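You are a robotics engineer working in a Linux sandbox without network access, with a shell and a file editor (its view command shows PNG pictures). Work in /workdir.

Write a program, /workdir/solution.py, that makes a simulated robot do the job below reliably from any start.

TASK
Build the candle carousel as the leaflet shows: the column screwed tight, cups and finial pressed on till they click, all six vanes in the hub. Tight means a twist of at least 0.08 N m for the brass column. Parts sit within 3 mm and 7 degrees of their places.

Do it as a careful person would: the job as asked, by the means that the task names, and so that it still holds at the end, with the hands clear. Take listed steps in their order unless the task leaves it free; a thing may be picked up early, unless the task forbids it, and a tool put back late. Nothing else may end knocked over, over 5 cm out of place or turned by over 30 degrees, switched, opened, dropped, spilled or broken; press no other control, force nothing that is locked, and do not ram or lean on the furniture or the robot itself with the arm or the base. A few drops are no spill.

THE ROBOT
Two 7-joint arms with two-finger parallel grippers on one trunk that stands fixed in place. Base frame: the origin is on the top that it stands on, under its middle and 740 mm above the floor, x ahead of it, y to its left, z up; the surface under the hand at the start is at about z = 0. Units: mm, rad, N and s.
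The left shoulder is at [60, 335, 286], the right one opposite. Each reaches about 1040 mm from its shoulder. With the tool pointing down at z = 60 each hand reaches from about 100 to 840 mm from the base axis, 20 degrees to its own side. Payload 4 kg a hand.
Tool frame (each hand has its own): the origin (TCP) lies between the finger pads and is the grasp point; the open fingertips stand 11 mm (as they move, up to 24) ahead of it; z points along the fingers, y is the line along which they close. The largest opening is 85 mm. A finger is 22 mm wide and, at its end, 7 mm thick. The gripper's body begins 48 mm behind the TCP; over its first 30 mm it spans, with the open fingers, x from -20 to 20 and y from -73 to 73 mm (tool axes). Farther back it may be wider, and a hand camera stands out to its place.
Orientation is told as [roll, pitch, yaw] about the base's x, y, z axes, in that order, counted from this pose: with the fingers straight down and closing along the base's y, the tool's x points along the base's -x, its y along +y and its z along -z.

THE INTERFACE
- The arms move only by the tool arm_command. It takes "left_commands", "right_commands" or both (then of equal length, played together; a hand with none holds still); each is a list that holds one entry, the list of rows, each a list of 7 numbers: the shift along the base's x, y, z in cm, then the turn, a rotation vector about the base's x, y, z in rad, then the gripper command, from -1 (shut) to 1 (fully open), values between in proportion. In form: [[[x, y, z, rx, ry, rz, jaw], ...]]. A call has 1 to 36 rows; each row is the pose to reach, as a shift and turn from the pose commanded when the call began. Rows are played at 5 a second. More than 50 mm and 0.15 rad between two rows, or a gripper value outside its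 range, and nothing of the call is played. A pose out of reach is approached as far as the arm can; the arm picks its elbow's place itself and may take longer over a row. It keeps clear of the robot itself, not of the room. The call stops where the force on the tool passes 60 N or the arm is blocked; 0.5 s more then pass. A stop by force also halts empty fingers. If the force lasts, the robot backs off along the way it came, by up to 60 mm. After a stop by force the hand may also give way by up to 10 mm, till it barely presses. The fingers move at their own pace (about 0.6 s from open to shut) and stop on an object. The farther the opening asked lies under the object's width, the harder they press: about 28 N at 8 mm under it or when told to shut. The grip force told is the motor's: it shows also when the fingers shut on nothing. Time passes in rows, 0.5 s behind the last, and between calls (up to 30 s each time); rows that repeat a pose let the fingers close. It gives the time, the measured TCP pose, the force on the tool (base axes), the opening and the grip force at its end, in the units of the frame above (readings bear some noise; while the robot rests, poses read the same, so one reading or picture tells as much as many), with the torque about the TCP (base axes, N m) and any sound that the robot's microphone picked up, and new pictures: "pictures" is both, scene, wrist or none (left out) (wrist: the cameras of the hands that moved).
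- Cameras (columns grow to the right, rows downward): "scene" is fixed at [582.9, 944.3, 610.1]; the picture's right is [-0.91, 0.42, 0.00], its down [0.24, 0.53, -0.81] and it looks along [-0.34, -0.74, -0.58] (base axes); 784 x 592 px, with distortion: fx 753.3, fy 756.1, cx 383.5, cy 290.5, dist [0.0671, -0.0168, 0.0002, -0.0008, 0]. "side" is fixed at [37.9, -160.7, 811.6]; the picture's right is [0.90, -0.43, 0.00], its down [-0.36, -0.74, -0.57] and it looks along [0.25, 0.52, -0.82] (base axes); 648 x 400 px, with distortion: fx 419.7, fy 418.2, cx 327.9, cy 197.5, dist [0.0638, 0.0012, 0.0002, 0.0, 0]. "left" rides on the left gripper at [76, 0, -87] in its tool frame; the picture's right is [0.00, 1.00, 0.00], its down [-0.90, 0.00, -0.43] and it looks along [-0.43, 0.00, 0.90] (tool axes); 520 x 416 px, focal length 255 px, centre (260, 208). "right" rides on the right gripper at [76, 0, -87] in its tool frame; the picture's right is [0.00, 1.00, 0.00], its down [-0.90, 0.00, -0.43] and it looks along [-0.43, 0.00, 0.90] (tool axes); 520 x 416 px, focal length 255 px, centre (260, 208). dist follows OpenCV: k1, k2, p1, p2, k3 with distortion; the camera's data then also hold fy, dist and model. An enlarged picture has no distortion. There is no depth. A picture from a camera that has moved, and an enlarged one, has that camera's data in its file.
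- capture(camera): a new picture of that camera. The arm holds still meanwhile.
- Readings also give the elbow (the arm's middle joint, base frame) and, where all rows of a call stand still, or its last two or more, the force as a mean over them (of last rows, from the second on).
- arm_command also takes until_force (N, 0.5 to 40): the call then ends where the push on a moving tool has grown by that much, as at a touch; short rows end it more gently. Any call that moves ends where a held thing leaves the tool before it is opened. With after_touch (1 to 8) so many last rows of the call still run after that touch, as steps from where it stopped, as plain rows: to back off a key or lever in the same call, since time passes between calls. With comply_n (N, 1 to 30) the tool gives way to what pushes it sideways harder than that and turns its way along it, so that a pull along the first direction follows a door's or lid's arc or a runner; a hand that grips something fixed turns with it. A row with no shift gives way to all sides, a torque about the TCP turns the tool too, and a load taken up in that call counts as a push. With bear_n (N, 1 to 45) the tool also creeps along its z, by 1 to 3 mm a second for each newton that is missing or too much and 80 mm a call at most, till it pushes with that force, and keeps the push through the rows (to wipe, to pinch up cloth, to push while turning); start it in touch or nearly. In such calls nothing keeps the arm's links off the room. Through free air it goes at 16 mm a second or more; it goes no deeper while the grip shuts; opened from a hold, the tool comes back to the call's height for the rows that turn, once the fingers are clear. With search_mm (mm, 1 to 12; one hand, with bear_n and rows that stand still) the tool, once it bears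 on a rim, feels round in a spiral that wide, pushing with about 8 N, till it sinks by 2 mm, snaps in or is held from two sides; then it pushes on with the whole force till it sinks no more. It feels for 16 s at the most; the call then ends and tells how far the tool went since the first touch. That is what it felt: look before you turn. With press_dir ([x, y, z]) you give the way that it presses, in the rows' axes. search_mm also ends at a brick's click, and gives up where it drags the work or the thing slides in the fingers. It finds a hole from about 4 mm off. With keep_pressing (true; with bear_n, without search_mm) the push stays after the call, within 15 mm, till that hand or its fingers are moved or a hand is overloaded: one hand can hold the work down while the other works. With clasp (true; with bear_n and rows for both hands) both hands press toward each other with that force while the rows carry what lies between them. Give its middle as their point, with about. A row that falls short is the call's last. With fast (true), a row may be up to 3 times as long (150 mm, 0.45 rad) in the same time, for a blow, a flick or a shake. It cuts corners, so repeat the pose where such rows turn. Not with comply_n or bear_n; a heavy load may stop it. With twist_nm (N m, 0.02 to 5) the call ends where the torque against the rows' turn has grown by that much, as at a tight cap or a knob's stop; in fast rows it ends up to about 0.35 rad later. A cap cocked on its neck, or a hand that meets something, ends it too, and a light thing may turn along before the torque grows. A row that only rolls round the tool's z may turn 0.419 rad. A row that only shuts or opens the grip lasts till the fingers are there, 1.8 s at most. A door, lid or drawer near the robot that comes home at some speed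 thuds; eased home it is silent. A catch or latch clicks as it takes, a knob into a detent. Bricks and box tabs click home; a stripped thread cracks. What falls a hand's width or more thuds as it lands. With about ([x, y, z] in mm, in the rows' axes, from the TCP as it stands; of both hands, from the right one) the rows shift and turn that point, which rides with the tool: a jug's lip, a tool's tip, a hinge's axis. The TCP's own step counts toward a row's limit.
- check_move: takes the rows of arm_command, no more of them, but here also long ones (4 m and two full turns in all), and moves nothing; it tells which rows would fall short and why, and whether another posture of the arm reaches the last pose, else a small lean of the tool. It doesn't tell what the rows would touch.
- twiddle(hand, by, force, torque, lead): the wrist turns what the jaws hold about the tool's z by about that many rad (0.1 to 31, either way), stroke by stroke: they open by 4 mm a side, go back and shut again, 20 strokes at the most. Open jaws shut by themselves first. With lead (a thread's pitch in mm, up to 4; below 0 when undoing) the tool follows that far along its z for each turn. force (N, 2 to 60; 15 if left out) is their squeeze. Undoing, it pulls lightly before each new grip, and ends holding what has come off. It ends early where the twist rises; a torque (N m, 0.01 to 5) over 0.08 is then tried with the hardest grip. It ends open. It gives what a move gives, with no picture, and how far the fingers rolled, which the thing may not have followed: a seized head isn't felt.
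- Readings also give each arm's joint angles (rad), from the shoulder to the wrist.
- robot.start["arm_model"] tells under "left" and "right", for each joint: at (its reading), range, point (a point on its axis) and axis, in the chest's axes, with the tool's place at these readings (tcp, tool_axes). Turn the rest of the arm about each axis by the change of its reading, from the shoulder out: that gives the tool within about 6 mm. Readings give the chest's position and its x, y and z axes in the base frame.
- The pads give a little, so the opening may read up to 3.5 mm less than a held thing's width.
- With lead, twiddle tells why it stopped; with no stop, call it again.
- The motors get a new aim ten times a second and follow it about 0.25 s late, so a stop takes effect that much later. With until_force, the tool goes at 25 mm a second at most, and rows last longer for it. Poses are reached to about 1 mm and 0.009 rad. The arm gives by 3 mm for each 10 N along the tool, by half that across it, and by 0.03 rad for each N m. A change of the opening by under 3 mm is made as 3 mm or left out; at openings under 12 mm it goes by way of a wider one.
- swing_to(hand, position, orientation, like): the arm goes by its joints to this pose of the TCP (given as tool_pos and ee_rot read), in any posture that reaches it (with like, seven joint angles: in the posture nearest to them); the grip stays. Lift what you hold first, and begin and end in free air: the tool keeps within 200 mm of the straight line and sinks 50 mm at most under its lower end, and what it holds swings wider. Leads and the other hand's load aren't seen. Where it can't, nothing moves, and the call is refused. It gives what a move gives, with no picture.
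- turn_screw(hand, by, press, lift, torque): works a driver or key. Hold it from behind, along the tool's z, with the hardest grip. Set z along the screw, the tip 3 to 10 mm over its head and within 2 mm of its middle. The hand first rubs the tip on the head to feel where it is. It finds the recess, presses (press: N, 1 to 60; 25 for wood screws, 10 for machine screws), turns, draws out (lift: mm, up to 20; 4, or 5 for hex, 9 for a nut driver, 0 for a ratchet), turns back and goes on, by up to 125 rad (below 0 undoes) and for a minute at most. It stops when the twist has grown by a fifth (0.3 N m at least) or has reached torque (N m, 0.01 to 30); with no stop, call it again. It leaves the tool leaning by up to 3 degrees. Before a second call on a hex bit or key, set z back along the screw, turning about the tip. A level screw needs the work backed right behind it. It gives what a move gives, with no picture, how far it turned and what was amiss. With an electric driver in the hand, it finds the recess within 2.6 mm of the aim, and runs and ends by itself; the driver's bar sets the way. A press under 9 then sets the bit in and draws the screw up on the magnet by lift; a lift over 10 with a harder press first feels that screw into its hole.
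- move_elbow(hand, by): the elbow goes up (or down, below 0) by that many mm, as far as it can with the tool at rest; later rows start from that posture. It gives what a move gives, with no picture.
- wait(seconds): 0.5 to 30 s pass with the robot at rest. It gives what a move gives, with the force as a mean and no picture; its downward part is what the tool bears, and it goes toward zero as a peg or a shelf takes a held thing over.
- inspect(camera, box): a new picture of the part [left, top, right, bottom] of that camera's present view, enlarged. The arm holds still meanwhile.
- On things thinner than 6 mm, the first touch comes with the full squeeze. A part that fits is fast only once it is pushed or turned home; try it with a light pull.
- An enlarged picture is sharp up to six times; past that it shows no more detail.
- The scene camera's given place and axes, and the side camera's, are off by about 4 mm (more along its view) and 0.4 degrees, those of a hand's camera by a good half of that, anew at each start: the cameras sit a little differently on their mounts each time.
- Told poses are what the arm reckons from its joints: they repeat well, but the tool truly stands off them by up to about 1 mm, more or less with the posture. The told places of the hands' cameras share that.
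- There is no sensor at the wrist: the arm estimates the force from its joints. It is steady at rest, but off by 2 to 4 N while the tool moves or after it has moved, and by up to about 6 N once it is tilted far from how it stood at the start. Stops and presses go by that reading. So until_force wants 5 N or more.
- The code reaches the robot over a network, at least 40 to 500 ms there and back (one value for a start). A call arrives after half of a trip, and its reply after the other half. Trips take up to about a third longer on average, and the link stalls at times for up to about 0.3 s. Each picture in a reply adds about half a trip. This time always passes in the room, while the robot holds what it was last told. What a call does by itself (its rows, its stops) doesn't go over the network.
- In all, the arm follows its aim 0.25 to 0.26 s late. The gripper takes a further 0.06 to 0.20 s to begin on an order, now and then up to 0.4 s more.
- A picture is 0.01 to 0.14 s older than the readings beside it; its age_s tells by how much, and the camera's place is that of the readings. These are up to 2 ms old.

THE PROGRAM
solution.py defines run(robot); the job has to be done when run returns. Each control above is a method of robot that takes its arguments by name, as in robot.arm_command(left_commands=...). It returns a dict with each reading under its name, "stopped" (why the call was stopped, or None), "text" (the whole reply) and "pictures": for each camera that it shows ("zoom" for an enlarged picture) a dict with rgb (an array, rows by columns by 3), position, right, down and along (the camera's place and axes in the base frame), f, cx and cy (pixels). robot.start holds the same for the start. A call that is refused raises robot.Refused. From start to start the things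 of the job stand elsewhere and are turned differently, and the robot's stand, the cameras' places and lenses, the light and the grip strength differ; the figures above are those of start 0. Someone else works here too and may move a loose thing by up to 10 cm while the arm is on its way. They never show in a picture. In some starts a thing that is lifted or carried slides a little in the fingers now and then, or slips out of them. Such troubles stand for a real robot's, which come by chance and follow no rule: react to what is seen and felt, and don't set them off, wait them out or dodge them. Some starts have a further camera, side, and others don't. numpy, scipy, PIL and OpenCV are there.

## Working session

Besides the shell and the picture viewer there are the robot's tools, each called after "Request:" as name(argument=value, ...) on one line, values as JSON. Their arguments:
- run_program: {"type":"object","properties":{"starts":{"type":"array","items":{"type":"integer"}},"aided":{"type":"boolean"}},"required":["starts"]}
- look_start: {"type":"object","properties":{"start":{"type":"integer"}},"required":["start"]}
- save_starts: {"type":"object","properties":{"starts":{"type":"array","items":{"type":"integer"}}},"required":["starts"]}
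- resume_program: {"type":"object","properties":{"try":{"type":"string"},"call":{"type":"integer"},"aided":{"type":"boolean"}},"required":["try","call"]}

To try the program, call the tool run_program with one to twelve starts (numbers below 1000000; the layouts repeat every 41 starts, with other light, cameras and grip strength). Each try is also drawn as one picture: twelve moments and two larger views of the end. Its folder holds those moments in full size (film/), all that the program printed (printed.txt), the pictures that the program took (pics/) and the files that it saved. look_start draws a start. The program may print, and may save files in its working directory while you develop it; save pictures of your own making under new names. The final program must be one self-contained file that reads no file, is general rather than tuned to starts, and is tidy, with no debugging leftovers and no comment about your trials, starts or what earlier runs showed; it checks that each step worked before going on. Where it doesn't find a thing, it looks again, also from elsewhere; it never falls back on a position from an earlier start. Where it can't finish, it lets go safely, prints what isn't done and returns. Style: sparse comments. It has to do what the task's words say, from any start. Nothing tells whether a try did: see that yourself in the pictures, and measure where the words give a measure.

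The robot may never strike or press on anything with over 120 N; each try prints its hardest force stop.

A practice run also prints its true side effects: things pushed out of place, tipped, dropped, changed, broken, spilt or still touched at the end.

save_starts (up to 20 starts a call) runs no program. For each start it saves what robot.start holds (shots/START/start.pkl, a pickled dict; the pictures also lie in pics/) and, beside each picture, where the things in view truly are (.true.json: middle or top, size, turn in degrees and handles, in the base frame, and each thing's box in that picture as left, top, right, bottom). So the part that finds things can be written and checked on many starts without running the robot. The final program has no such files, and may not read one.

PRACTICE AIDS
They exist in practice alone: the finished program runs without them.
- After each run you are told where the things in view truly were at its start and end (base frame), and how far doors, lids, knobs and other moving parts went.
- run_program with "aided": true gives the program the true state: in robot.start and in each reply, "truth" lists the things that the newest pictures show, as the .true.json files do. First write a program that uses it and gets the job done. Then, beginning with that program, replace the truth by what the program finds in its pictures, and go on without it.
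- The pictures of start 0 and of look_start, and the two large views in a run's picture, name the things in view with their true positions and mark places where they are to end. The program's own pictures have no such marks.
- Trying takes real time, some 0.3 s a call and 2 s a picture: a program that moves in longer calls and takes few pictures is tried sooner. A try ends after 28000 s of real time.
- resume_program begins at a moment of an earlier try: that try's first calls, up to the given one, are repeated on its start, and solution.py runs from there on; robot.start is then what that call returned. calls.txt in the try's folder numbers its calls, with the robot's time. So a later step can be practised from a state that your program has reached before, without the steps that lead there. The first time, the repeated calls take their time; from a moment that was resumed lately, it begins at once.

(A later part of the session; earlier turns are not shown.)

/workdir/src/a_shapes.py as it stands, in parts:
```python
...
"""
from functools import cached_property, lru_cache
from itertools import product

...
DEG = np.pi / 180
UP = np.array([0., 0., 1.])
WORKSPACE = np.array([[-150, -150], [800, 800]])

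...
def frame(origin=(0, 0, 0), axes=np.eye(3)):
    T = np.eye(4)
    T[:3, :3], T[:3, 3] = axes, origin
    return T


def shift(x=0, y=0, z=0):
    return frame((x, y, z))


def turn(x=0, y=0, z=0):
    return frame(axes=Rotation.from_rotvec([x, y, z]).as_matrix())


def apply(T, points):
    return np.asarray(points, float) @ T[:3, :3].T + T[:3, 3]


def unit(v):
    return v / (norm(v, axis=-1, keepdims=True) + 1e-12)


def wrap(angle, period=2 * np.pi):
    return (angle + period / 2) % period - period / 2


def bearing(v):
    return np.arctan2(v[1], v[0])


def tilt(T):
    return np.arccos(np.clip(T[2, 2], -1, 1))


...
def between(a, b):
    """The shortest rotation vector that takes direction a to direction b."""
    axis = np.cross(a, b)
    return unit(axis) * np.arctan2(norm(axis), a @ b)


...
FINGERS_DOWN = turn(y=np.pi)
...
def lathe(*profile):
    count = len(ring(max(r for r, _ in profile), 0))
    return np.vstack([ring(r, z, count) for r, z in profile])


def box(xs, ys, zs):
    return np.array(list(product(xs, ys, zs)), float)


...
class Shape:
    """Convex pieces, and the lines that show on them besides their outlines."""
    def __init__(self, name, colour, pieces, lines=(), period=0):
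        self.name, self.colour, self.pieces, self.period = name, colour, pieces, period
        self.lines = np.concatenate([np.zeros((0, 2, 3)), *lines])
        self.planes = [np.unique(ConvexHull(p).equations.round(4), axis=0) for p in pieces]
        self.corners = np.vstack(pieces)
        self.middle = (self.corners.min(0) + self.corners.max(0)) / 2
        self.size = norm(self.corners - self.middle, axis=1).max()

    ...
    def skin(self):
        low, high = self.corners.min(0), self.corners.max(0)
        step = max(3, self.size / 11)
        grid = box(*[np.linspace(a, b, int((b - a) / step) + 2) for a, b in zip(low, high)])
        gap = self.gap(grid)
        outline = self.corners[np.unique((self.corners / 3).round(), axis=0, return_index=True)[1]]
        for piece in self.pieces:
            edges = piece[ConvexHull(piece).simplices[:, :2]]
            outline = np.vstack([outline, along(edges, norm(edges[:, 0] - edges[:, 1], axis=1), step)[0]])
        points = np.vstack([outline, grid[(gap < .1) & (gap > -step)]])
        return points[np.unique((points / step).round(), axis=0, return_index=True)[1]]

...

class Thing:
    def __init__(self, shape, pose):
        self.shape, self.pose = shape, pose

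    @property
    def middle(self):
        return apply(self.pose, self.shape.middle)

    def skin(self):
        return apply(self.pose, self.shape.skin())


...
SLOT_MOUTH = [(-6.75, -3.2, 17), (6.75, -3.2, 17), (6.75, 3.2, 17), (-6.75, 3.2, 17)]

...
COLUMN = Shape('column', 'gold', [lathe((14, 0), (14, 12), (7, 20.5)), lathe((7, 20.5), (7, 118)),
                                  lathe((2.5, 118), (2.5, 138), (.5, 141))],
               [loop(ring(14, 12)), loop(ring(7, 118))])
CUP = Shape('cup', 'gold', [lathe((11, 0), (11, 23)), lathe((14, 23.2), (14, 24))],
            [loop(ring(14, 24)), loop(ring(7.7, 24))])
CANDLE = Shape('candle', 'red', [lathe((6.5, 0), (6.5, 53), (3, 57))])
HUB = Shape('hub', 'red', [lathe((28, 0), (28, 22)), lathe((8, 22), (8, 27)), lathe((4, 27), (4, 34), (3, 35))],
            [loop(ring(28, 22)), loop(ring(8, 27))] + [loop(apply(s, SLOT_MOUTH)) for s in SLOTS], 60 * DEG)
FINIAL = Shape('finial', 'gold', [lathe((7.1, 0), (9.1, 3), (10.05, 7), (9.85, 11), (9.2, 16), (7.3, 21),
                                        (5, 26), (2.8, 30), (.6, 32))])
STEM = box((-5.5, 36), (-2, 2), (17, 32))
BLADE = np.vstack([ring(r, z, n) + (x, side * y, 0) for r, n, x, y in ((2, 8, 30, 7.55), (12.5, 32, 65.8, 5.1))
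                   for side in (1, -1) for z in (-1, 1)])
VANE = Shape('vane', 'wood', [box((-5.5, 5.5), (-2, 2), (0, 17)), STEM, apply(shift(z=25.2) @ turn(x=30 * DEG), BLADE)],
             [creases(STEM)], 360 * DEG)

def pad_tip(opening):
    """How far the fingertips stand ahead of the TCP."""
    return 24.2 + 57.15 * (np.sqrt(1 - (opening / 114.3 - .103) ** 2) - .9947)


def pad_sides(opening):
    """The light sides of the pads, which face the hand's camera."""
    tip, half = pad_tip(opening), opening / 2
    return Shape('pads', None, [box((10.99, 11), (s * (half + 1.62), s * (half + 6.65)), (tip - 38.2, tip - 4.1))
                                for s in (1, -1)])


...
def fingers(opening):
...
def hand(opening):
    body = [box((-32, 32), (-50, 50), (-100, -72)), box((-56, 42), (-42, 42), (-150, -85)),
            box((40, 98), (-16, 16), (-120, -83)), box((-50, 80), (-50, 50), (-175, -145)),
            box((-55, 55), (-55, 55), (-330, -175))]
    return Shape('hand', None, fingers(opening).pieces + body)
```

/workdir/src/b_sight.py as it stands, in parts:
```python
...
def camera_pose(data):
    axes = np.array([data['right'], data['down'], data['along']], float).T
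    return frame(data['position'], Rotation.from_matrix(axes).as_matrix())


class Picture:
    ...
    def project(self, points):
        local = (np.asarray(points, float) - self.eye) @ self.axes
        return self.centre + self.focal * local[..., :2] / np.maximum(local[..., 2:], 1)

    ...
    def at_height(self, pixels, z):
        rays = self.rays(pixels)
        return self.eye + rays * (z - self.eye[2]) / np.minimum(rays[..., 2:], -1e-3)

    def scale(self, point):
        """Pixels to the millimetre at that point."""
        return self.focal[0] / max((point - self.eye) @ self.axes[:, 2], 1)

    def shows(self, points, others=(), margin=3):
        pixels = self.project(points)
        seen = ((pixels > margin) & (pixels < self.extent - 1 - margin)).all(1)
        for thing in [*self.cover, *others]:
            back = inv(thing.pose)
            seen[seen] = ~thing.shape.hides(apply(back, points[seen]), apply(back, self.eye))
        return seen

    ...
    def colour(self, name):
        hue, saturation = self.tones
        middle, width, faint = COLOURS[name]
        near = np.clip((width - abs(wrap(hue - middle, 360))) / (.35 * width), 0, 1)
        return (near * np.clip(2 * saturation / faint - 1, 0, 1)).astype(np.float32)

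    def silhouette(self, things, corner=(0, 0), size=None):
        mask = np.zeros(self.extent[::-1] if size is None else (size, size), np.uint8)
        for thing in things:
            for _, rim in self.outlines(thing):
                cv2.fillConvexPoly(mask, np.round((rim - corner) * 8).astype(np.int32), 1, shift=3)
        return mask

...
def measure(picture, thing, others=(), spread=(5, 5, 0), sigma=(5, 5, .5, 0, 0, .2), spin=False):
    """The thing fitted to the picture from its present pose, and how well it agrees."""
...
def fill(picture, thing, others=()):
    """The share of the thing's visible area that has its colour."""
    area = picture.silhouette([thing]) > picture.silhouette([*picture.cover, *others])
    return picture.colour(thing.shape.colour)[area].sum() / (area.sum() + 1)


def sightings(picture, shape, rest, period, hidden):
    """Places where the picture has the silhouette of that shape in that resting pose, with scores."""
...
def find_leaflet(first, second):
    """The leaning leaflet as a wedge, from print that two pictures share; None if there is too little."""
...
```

```bash
cd /workdir; python3 - <<'E'
s=open('src/a_shapes.py').read()
i=s.index('class Thing:');j=s.index('SOCKETS =')
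s=s[:i]+'''class Thing:
    """A shape at a pose, with the parts that have been fitted to it."""

    def __init__(self, shape, pose):
        self.shape, self.pose, self.fitted = shape, pose, []

    @property
    def middle(self):
        return apply(self.pose, self.shape.middle)

    def corners(self):
        return apply(self.pose, self.shape.corners)

    def skin(self):
        return apply(self.pose, self.shape.skin())

    def gap(self, points):
        local = apply(inv(self.pose), points)
        near = local[((local > self.shape.low - FAR) & (local < self.shape.high + FAR)).all(1)]
        return min(self.shape.gap(near).min(), FAR) if len(near) else FAR

    def family(self):
        return [self] + [member for part in self.fitted for member in part.family()]

    def move_to(self, pose):
        change = pose @ inv(self.pose)
        for member in self.family():
            member.pose = change @ member.pose


'''+s[j:]
s=s.replace('''        self.middle = (self.corners.min(0) + self.corners.max(0)) / 2
''','''        self.low, self.high = self.corners.min(0), self.corners.max(0)
        self.middle = (self.low + self.high) / 2
''').replace('''        low, high = self.corners.min(0), self.corners.max(0)
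''','').replace("zip(low, high)","zip(self.low, self.high)")
s=s.replace("WORKSPACE =","FAR = 25\nWORKSPACE =")
s=s.replace("[lathe((11, 0), (11, 23)), lathe((14, 23.2), (14, 24))]","[lathe((11, 0), (11, 21.5)), lathe((14, 23.2), (14, 24))]")
s=s.replace('''

def pad_tip''','''RACK = Shape('rack', None, [box((-14, 14), (-14, 14), (0, 20))])


def pad_tip''',1)
open('src/a_shapes.py','w').write(s)
E
cat > src/c_arm.py <<'E'


# ---------------------------------------------------------------- arms

UPPER_ARM, FOREARM, WRIST = 420.8, 314.3, 309.5


class Mishap(Exception):
    """Something went wrong that a fresh look and another go may mend."""


def tool_pose(point, yaw, lean=0):
    return shift(*point) @ turn(z=yaw) @ FINGERS_DOWN @ turn(y=lean)


def lean_and_yaw(pose):
    lean = between(-UP, pose[:3, 2])
    return lean, bearing(-(turn(*-lean) @ pose)[:3, 0])


class Arm:
    def __init__(self, robot, side):
        self.robot, self.side, start = robot, side, robot.start
        joints = start['arm_model'][side]['point']
        self.shoulder = np.add(start['chest position'], [*joints[0][:2], joints[1][2]])
        self.asked, self.load, self.sounds = 85, None, ''
        self.note(start)
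        self.lens = start['pictures'][side]
        self.mount = inv(self.pose) @ camera_pose(self.lens)
        self.calibrated = False

    def note(self, reply):
        axes = Rotation.from_euler('xyz', reply[f'{self.side}_ee_rot']).as_matrix()
        self.pose = frame(reply[f'{self.side}_tool_pos'], axes) @ FINGERS_DOWN
        self.opening = reply[f'{self.side}_opening']
        self.force = np.array(reply[f'{self.side}_ft_force'])
        self.sounds += str(reply.get('heard', ''))
        if self.load and self.opening < self.held_at - 2.5:
            name, self.load = self.load.shape.name, None
            raise Mishap(f'the {name} slipped out of the fingers')
        return reply

    def hold(self, thing):
        self.load, self.held_at = Thing(thing.shape, inv(self.pose) @ thing.pose), self.opening

    def held(self, pose=None):
        pose = self.pose if pose is None else pose
        return [Thing(self.load.shape, pose @ self.load.pose)] if self.load else []

    def wrist(self, pose):
        return apply(pose, (0, 0, -WRIST)) - self.shoulder

    def roll(self, pose):
        """How far the last joint stands from the middle of its range."""
        return wrap(lean_and_yaw(pose)[1] - bearing(self.wrist(pose)) - np.pi)

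    def reaches(self, pose, most_roll=160 * DEG):
        wrist = self.wrist(pose)
        span = norm(wrist)
        if not 249 < span < 724 or abs(self.roll(pose)) > most_roll:
            return False
        dip = np.arccos((FOREARM ** 2 + span ** 2 - UPPER_ARM ** 2) / (2 * FOREARM * span))
        forearm = apply(turn(*dip * unit(np.cross(UP, wrist))), wrist / span)
        return forearm @ pose[:3, 2] > np.cos(114 * DEG)

    def way(self, a, b, step=40, angle=.13):
        """Poses from a to b; the hand turns the way round that its last joint allows."""
        (lean_a, yaw_a), (lean_b, yaw_b) = lean_and_yaw(a), lean_and_yaw(b)
        yaw = wrap(yaw_b - yaw_a)
        if abs(yaw) > .2:
            yaw = self.roll(b) - self.roll(a) + wrap(bearing(self.wrist(b)) - bearing(self.wrist(a)))
        move, lean = b[:3, 3] - a[:3, 3], lean_b - lean_a
        count = int(max(norm(move) / step, (abs(yaw) + norm(lean)) / angle)) + 1
        return [shift(*a[:3, 3] + t * move) @ turn(*lean_a + t * lean) @ turn(z=yaw_a + t * yaw) @ FINGERS_DOWN
                for t in np.arange(1, count + 1) / count]

    def rows(self, poses):
        turns = Rotation.from_matrix([p[:3, :3] @ self.pose[:3, :3].T for p in poses]).as_rotvec()
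        for k in range(1, len(turns)):
            if norm(turns[k] - turns[k - 1]) > np.pi:
                turns[k] -= 2 * np.pi * unit(turns[k])
        shifts = [(p[:3, 3] - self.pose[:3, 3]) / 10 for p in poses]
        return np.c_[shifts, turns, np.full(len(poses), self.asked / 42.5 - 1)].tolist()

    def allows(self, *goals):
        poses = [p for a, b in zip((self.pose, *goals), goals) for p in self.way(a, b, 90, .5)]
        reply = self.robot.check_move(**{f'{self.side}_commands': [self.rows(poses)]})
        return 'every row is in reach' in reply['text']

    def play(self, poses, **options):
        """Runs through the poses; tells why the arm was stopped, if it was."""
        while poses:
            rows = list(takewhile(lambda row: norm(row[3:6]) < 3, self.rows(poses[:36])))
            reply = self.note(self.robot.arm_command(**{f'{self.side}_commands': [rows]}, **options))
            if reply['stopped']:
                return reply['stopped']
            poses = poses[len(rows):]

    def move(self, *goals, step=40):
        poses = [p for a, b in zip((self.pose, *goals), goals) for p in [*self.way(a, b, step), b]]
        stopped = self.play(poses)
        if stopped:
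            raise Mishap(f'the {self.side} arm was stopped: {stopped}')

    def error(self, goal):
        """How far the fingertips are from where they should be."""
        return norm(apply(self.pose, (0, 0, 30)) - apply(goal, (0, 0, 30)))

    def settle(self, goal):
        for _ in range(4):
            self.move(goal, step=20)
            if self.error(goal) < .45:
                break

    def feel(self, goal, force, step=4):
        """Goes to the goal unless it touches something first."""
        return bool(self.play([*self.way(self.pose, goal, step), goal], until_force=force))

    def grip(self, opening):
        self.asked = opening
        if opening:
            self.load = None
        self.play([self.pose])

    def look(self, points=None, margin=8):
        """A picture of the hand's camera, enlarged round the points."""
        camera = self.pose @ self.mount
        if points is None:
            data = self.robot.capture(camera=self.side)['pictures'][self.side]
        else:
            whole = Picture(self.lens, camera)
            pixels = np.clip(whole.project(points), 0, whole.extent)
            half = np.ptp(pixels, axis=0) / 2 + margin * whole.scale(np.mean(points, 0))
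            half = whole.extent * np.clip((half / whole.extent).max(), .11, .5)
            middle = np.clip((pixels.min(0) + pixels.max(0)) / 2, half, whole.extent - half)
            corners = [int(round(v)) for v in (*middle - half, *middle + half)]
            data = self.robot.inspect(camera=self.side, box=corners)['pictures']['zoom']
        picture = Picture(data, camera)
        picture.cover = [Thing(fingers(round(self.opening)), self.pose), *self.held()]
        return picture

    def calibrate(self):
        """Finds where the camera truly sits, from the pads in its picture."""
        self.grip(85)
        pads = Thing(pad_sides(85.2), self.pose)
        picture = self.look(pads.corners())
        picture.cover = []
        seen, agrees = measure(picture, pads, spread=(8, 7, 9), sigma=(3, 3, 3, 0, 0, 0))
        if agrees > .6:
            self.mount, self.calibrated = inv(seen) @ self.pose @ self.mount, True
E
sed -i 's/^from itertools import product/from itertools import product, takewhile/; s/^from functools import/from collections import namedtuple\nfrom functools import/' src/a_shapes.py
cat > src/d_bench.py <<'E'


# ---------------------------------------------------------------- what is on the table

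COUNTS = {BASE: 1, COLUMN: 1, CUP: 3, CANDLE: 3, HUB: 1, FINIAL: 1, VANE: 6}
STANDING = {CANDLE: shift(z=5), VANE: shift(z=8) @ turn(y=2 * DEG)}

LEFT_VIEWS = [tool_pose((x, y, z), yaw * DEG, lean * DEG) for x, y, z, yaw, lean in (
    (290, 450, 360, -45, -12), (375, 535, 360, -45, -12), (330, 470, 330, -135, 0), (480, 480, 330, -60, 0),
    (400, 400, 350, -225, 0), (330, 280, 340, -135, 0))]
RIGHT_VIEWS = [tool_pose((x, y, z), yaw * DEG, 0) for x, y, z, yaw in (
    (120, 110, 240, -45), (170, 110, 280, -135), (250, 160, 330, -225))]
PARKING = {'left': tool_pose((350, 600, 340), -45 * DEG), 'right': tool_pose((190, -110, 360), -90 * DEG)}


class Bench:
    """Keeps track of the things on the table and moves the hands among them."""

    def __init__(self, robot):
        self.left, self.right = self.arms = Arm(robot, 'left'), Arm(robot, 'right')
        self.loose, self.leaflet, self.racks = [], None, np.zeros((0, 3))

    def things(self, but=()):
        known = [member for thing in self.loose for member in thing.family()]
        return [t for t in known + [self.leaflet] if t and t not in but]

    def all(self, shape):
        return [t for t in self.things() if t.shape is shape]

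    def missing(self, shape):
        held = [t for arm in self.arms for t in arm.held() if t.shape is shape]
        return COUNTS[shape] - len(self.all(shape)) - len(held)

    def screens(self, thing):
        """What may hide parts of the thing."""
        near = [t for t in self.things(but=[thing]) if norm(t.middle - thing.middle) < 200]
        racked = thing.shape in STANDING and tilt(thing.pose) < .2 and 2 < thing.pose[2, 3] < 12
        return near + [Thing(RACK, shift(*thing.pose[:2, 3]))] * bool(racked)

    # ------------------------------------------------------------ moving

    def room(self, but=(), extra=()):
        """A function that tells how far some bodies stay from everything else."""
        things = self.things(but) + list(extra)
        points = np.vstack([self.racks] + [t.skin() for t in things if t is not self.leaflet])

        def clearance(*bodies):
            gaps = [body.gap(points) for body in bodies]
            if self.leaflet:
                gaps += [self.leaflet.gap(body.corners()) - 4 for body in bodies]
            return min(gaps)
        return clearance

    def travel(self, arm, goal, opening=None, extra=()):
        """Takes the hand to the goal by the lowest way that is clear."""
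        other = self.right if arm is self.left else self.left
        if not extra and other.error(PARKING[other.side]) > 30 and goal is not PARKING[arm.side]:
            self.park(other)
        arm.asked = arm.asked if opening is None else opening
        clearance, body = self.room(extra=extra), hand(round(max(arm.opening, arm.asked)))

        def clear(poses, least):
            return all(arm.reaches(p, np.pi) and clearance(Thing(body, p), *arm.held(p)) > least for p in poses)

        def rises(pose):
            heights = takewhile(lambda h: arm.reaches(shift(z=h) @ pose, np.pi), (25, 50, 80, 120, 170, 230))
            return [h for h in (0, *heights) if clear([shift(z=h) @ pose], 9)]

        refusals = 0
        for up, down in sorted(product(rises(arm.pose), rises(goal)), key=sum):
            corners = [shift(z=up) @ arm.pose] * bool(up) + [shift(z=down) @ goal] * bool(down) + [goal]
            if refusals < 12 and clear(arm.way(shift(z=up) @ arm.pose, shift(z=down) @ goal, 15, .2), 9):
                if arm.allows(*corners):
                    arm.move(*corners)
                    break
                refusals += 1
        else:
            self.swing(arm, goal)
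        if arm.error(goal) > 1.5:
            arm.move(goal)
        if arm.error(goal) > 8:
            raise Mishap(f'the {arm.side} hand fell short')

    def swing(self, arm, goal):
        """Changes the arm's posture high over the table."""
        top = shift(z=max(0, 380 - goal[2, 3])) @ goal
        top[:2, 3] += unit(arm.wrist(top)[:2]) * min(0, 560 - norm(arm.wrist(top)[:2]))
        arm.move(shift(z=max(0, 380 - arm.pose[2, 3])) @ arm.pose)
        if arm.pose[2, 3] < 300:
            raise Mishap(f'no clear way for the {arm.side} hand')
        angles = Rotation.from_matrix((top @ FINGERS_DOWN)[:3, :3]).as_euler('xyz')
        arm.note(arm.robot.swing_to(hand=arm.side, position=top[:3, 3].tolist(), orientation=angles.tolist()))
        over = shift(z=max(0, 260 - goal[2, 3])) @ goal
        if not arm.allows(over, goal):
            raise Mishap(f'no clear way for the {arm.side} hand')
        arm.move(over, goal)

    def park(self, arm):
        self.travel(arm, PARKING[arm.side])

    # ------------------------------------------------------------ looking

    def first_look(self):
        for arm in self.arms:
            arm.move(shift(z=max(0, 360 - arm.pose[2, 3])) @ arm.pose)
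        for arm in reversed(self.arms):
            arm.move(PARKING[arm.side])
        pictures = []
        for view in LEFT_VIEWS:
            pictures.append(self.view(self.left, view))
            for earlier in reversed(pictures[:-1]):
                self.leaflet = self.leaflet or find_leaflet(earlier, pictures[-1])
            if len(pictures) > 1 and self.leaflet:
                break
        self.take_in(self.left, pictures[-1])
        self.search(*[shape for shape in COUNTS if shape is not VANE], whole=True)

    def view(self, arm, pose):
        self.travel(arm, pose, None if arm.load else 85)
        if not arm.calibrated:
            arm.calibrate()
        return arm.look()

    def search(self, *shapes, whole=False, arm=None):
        """Looks round till one loose part of each shape is known, or all of them."""
        views = [(self.left, v) for v in LEFT_VIEWS], [(self.right, v) for v in RIGHT_VIEWS]
        views = views[1] + views[0] if VANE in shapes else views[0] + views[1]
        for looker, pose in views:
            if not any(self.missing(s) for s in shapes):
                return
            if arm in (None, looker):
                self.take_in(looker, self.view(looker, pose))
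                if not whole and all(any(t.shape is s for t in self.loose) for s in shapes):
                    return

    def take_in(self, arm, picture):
        """Forgets what is no longer in its place, and adds the missing parts that the picture shows."""
        for thing in list(self.loose):
            others = self.screens(thing)
            if picture.shows(thing.skin(), others).mean() > .6 and fill(picture, thing, others) < .3:
                self.forget(thing)
        hidden = picture.silhouette(picture.cover + self.things()).astype(np.float32)
        found = [seen for shape in COUNTS if self.missing(shape) and (shape is not VANE or self.wants_vanes)
                 for seen in sightings(picture, shape, STANDING.get(shape, np.eye(4)), (shape is VANE) * 2 * np.pi, hidden)]
        closeups = []
        for _, thing in sorted(found, key=lambda f: -f[0])[:40]:
            skin = thing.skin()
            if not self.missing(thing.shape) or any(t.gap(skin) < -1 for t in self.things()):
                continue
            if picture.shows(skin).mean() < .6:
                continue
            closeup = next((c for c in closeups if (abs(c.project(skin) / c.extent - .5) < .48).all()
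                            and c.scale(thing.middle) * thing.shape.size > 35), None)
            if closeup is None:
                closeups.append(closeup := arm.look(skin, 25))
            if self.confirm(closeup, thing, spread=(6, 6, 0), spin=thing.shape is not VANE):
                self.add(closeup, thing)
        self.note_racks(picture)

    def confirm(self, picture, thing, least=.5, **how):
        """Measures the thing in the picture; False if it is not there."""
        others = self.screens(thing)
        pose, agrees = measure(picture, thing, others, **how)
        if agrees < least or fill(picture, Thing(thing.shape, pose), others) < .4:
            return False
        thing.move_to(pose)
        return True

    def forget(self, thing):
        self.loose.remove(thing)
        if thing.shape is BASE:
            self.last_base = thing

    def add(self, picture, thing):
        if thing.shape is BASE and self.last_base:
            base = self.last_base

            def fit(pose):
                base.move_to(pose)
                return sum(fill(picture, part) for part in base.family())
            base.move_to(max((thing.pose @ turn(z=k * BASE.period) for k in range(3)), key=fit))
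            thing = base
        self.loose.append(thing)

    def note_racks(self, picture):
        """Wood beside a standing candle or vane is its rack."""
        known = cv2.dilate(picture.silhouette(picture.cover + self.things()), np.ones((7, 7)))
        wood = cv2.erode(picture.colour('wood'), np.ones((3, 3))) * (1 - known) > .6
        points = picture.at_height(np.argwhere(wood)[:, ::-1], 20)
        feet = [t.pose[:3, 3] for t in self.loose if t.shape in STANDING and t.pose[2, 3] > 2]
        if feet and len(points):
            points = points[cKDTree(feet).query(points)[0] < 40]
            points = np.vstack([self.racks, points, points - 10 * UP])
            self.racks = points[np.unique((points / 6).round(), axis=0, return_index=True)[1]]
E
sed -i 's/        self.loose, self.leaflet, self.racks = \[\], None, np.zeros((0, 3))/&\n        self.last_base, self.wants_vanes = None, False/' src/d_bench.py
```

```text
(no output)
```

```bash
cd /workdir && ls && wc -l src/*.py && cat src/a_shapes.py
```

```text
dev.py
geo.py
lib0.py
mont.py
pics
runs
shots
solution.py
src
start0
t1.py
t2.py
t3.py
t4.py
t5.py
t6.py
t7.py
t_base.py
t_hand.py
t_shapes.py
tmp
  237 src/a_shapes.py
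  254 src/b_sight.py
  150 src/c_arm.py
  195 src/d_bench.py
  836 total
"""Builds the candle carousel: column, cups, candles, hub, finial, vanes.

Every part is a union of convex pieces. The same model serves to find the part by its
colour, to measure it by its edges, and to keep the hands clear of it. Units: mm, rad, N.
"""
from collections import namedtuple
from functools import cached_property, lru_cache
from itertools import product, takewhile

import cv2
import numpy as np
from numpy.linalg import inv, norm
from scipy.ndimage import map_coordinates
from scipy.spatial import ConvexHull, cKDTree
from scipy.spatial.transform import Rotation

DEG = np.pi / 180
UP = np.array([0., 0., 1.])
FAR = 25
WORKSPACE = np.array([[-150, -150], [800, 800]])


# ---------------------------------------------------------------- poses

def frame(origin=(0, 0, 0), axes=np.eye(3)):
    T = np.eye(4)
    T[:3, :3], T[:3, 3] = axes, origin
    return T


def shift(x=0, y=0, z=0):
    return frame((x, y, z))


def turn(x=0, y=0, z=0):
    return frame(axes=Rotation.from_rotvec([x, y, z]).as_matrix())


def apply(T, points):
    return np.asarray(points, float) @ T[:3, :3].T + T[:3, 3]


def unit(v):
    return v / (norm(v, axis=-1, keepdims=True) + 1e-12)


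def wrap(angle, period=2 * np.pi):
    return (angle + period / 2) % period - period / 2


def bearing(v):
    return np.arctan2(v[1], v[0])


def tilt(T):
    return np.arccos(np.clip(T[2, 2], -1, 1))


def apart(A, B):
    return norm(A[:2, 3] - B[:2, 3])


def between(a, b):
    """The shortest rotation vector that takes direction a to direction b."""
    axis = np.cross(a, b)
    return unit(axis) * np.arctan2(norm(axis), a @ b)


def upright(T):
    return shift(*T[:3, 3]) @ turn(*between(T[:3, 2], UP)) @ frame(axes=T[:3, :3])


FINGERS_DOWN = turn(y=np.pi)


# ---------------------------------------------------------------- shapes

def ring(radius, z, count=None):
    a = np.linspace(0, 2 * np.pi, count or int(11 * np.sqrt(radius)) + 4, endpoint=False)
    return np.c_[radius * np.cos(a), radius * np.sin(a), np.full(len(a), z)]


def lathe(*profile):
    count = len(ring(max(r for r, _ in profile), 0))
    return np.vstack([ring(r, z, count) for r, z in profile])


def box(xs, ys, zs):
    return np.array(list(product(xs, ys, zs)), float)


def loop(points):
    points = np.asarray(points, float)
    return np.stack([points, np.roll(points, -1, 0)], 1)


def creases(corners):
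    """The twelve edges of a box."""
    return np.array([corners[[i, i | bit]] for i in range(8) for bit in (1, 2, 4) if not i & bit])


def along(segments, lengths, step):
    """Evenly spaced points on segments, and the segment that each lies on."""
    ends = np.cumsum(lengths)
    s = np.arange(step / 2, ends[-1], step)
    k = np.searchsorted(ends, s)
    t = ((ends[k] - s) / lengths[k])[:, None]
    return segments[k, 0] * t + segments[k, 1] * (1 - t), k


class Shape:
    """Convex pieces, and the lines that show on them besides their outlines."""

    def __init__(self, name, colour, pieces, lines=(), period=0):
        self.name, self.colour, self.pieces, self.period = name, colour, pieces, period
        self.lines = np.concatenate([np.zeros((0, 2, 3)), *lines])
        self.planes = [np.unique(ConvexHull(p).equations.round(4), axis=0) for p in pieces]
        self.corners = np.vstack(pieces)
        self.low, self.high = self.corners.min(0), self.corners.max(0)
        self.middle = (self.low + self.high) / 2
        self.size = norm(self.corners - self.middle, axis=1).max()

    def gap(self, points):
        """How far the points lie outside; an underestimate near corners."""
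        return np.min([(points @ p[:, :3].T + p[:, 3]).max(1) for p in self.planes], 0)

    @lru_cache(None)
    def skin(self):
        step = max(3, self.size / 11)
        grid = box(*[np.linspace(a, b, int((b - a) / step) + 2) for a, b in zip(self.low, self.high)])
        gap = self.gap(grid)
        outline = self.corners[np.unique((self.corners / 3).round(), axis=0, return_index=True)[1]]
        for piece in self.pieces:
            edges = piece[ConvexHull(piece).simplices[:, :2]]
            outline = np.vstack([outline, along(edges, norm(edges[:, 0] - edges[:, 1], axis=1), step)[0]])
        points = np.vstack([outline, grid[(gap < .1) & (gap > -step)]])
        return points[np.unique((points / step).round(), axis=0, return_index=True)[1]]

    def hides(self, points, eye):
        hidden = np.zeros(len(points), bool)
        points = points + 1.8 * unit(eye - points)
        for planes in self.planes:
            height = points @ planes[:, :3].T + planes[:, 3] + .3
            rate = (eye - points) @ planes[:, :3].T + 1e-9
            cross = -height / rate
            enter = np.where(rate < 0, cross, 0).max(1)
            leave = np.where(rate > 0, cross, 1).min(1)
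            hidden |= np.maximum(enter, 0) < leave
        return hidden


class Thing:
    """A shape at a pose, with the parts that have been fitted to it."""

    def __init__(self, shape, pose):
        self.shape, self.pose, self.fitted = shape, pose, []

    @property
    def middle(self):
        return apply(self.pose, self.shape.middle)

    def corners(self):
        return apply(self.pose, self.shape.corners)

    def skin(self):
        return apply(self.pose, self.shape.skin())

    def gap(self, points):
        local = apply(inv(self.pose), points)
        near = local[((local > self.shape.low - FAR) & (local < self.shape.high + FAR)).all(1)]
        return min(self.shape.gap(near).min(), FAR) if len(near) else FAR

    def family(self):
        return [self] + [member for part in self.fitted for member in part.family()]

    def move_to(self, pose):
        change = pose @ inv(self.pose)
        for member in self.family():
            member.pose = change @ member.pose


SOCKETS = [turn(z=k * 120 * DEG) @ shift(56.1, 0, 15) for k in range(3)]
SLOTS = [turn(z=k * 60 * DEG) @ shift(19, 0, 5) for k in range(6)]
SLOT_MOUTH = [(-6.75, -3.2, 17), (6.75, -3.2, 17), (6.75, 3.2, 17), (-6.75, 3.2, 17)]

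BASE = Shape('base', 'green', [lathe((75, 0), (75, 19.8)), lathe((2.85, 20), (2.85, 30))],
             [loop(apply(s, ring(12.2, 4.9))) for s in SOCKETS], 120 * DEG)
COLUMN = Shape('column', 'gold', [lathe((14, 0), (14, 12), (7, 20.5)), lathe((7, 20.5), (7, 118)),
                                  lathe((2.5, 118), (2.5, 138), (.5, 141))],
               [loop(ring(14, 12)), loop(ring(7, 118))])
CUP = Shape('cup', 'gold', [lathe((11, 0), (11, 21.5)), lathe((14, 23.2), (14, 24))],
            [loop(ring(14, 24)), loop(ring(7.7, 24))])
CANDLE = Shape('candle', 'red', [lathe((6.5, 0), (6.5, 53), (3, 57))])
HUB = Shape('hub', 'red', [lathe((28, 0), (28, 22)), lathe((8, 22), (8, 27)), lathe((4, 27), (4, 34), (3, 35))],
            [loop(ring(28, 22)), loop(ring(8, 27))] + [loop(apply(s, SLOT_MOUTH)) for s in SLOTS], 60 * DEG)
FINIAL = Shape('finial', 'gold', [lathe((7.1, 0), (9.1, 3), (10.05, 7), (9.85, 11), (9.2, 16), (7.3, 21),
                                        (5, 26), (2.8, 30), (.6, 32))])
STEM = box((-5.5, 36), (-2, 2), (17, 32))
BLADE = np.vstack([ring(r, z, n) + (x, side * y, 0) for r, n, x, y in ((2, 8, 30, 7.55), (12.5, 32, 65.8, 5.1))
                   for side in (1, -1) for z in (-1, 1)])
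VANE = Shape('vane', 'wood', [box((-5.5, 5.5), (-2, 2), (0, 17)), STEM, apply(shift(z=25.2) @ turn(x=30 * DEG), BLADE)],
             [creases(STEM)], 360 * DEG)
RACK = Shape('rack', None, [box((-14, 14), (-14, 14), (0, 20))])


def pad_tip(opening):
    """How far the fingertips stand ahead of the TCP."""
    return 24.2 + 57.15 * (np.sqrt(1 - (opening / 114.3 - .103) ** 2) - .9947)


def pad_sides(opening):
    """The light sides of the pads, which face the hand's camera."""
    tip, half = pad_tip(opening), opening / 2
    return Shape('pads', None, [box((10.99, 11), (s * (half + 1.62), s * (half + 6.65)), (tip - 38.2, tip - 4.1))
                                for s in (1, -1)])


@lru_cache(None)
def fingers(opening):
    tip, half = pad_tip(opening), opening / 2
    pieces = [box((-20, 20), (-20, 20), (-75, -48))]
    for s in (1, -1):
        pad = [box((-w, w), (s * half, s * (half + 6.7)), (z,)) for w, z in ((11, tip - 38), (11, tip - 4), (7, tip))]
        back = [box((-8, 8), (s * (half + 6), s * (half + 13)), (tip - 6.5,)),
                box((-14, 14), (s * (half + 6), s * (half + 21)), (tip - 42,))]
        links = [box((-20, 20), (s * (half + 3), s * (half + 30)), (tip - 47, tip - 42)),
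                 box((-20, 20), (s * 5, s * (65 + half / 5)), (-75, -60))]
        pieces += [np.vstack(part) for part in (pad, back, links)]
    return Shape('fingers', None, pieces)


@lru_cache(None)
def hand(opening):
    body = [box((-32, 32), (-50, 50), (-100, -72)), box((-56, 42), (-42, 42), (-150, -85)),
            box((40, 98), (-16, 16), (-120, -83)), box((-50, 80), (-50, 50), (-175, -145)),
            box((-55, 55), (-55, 55), (-330, -175))]
    return Shape('hand', None, fingers(opening).pieces + body)
```

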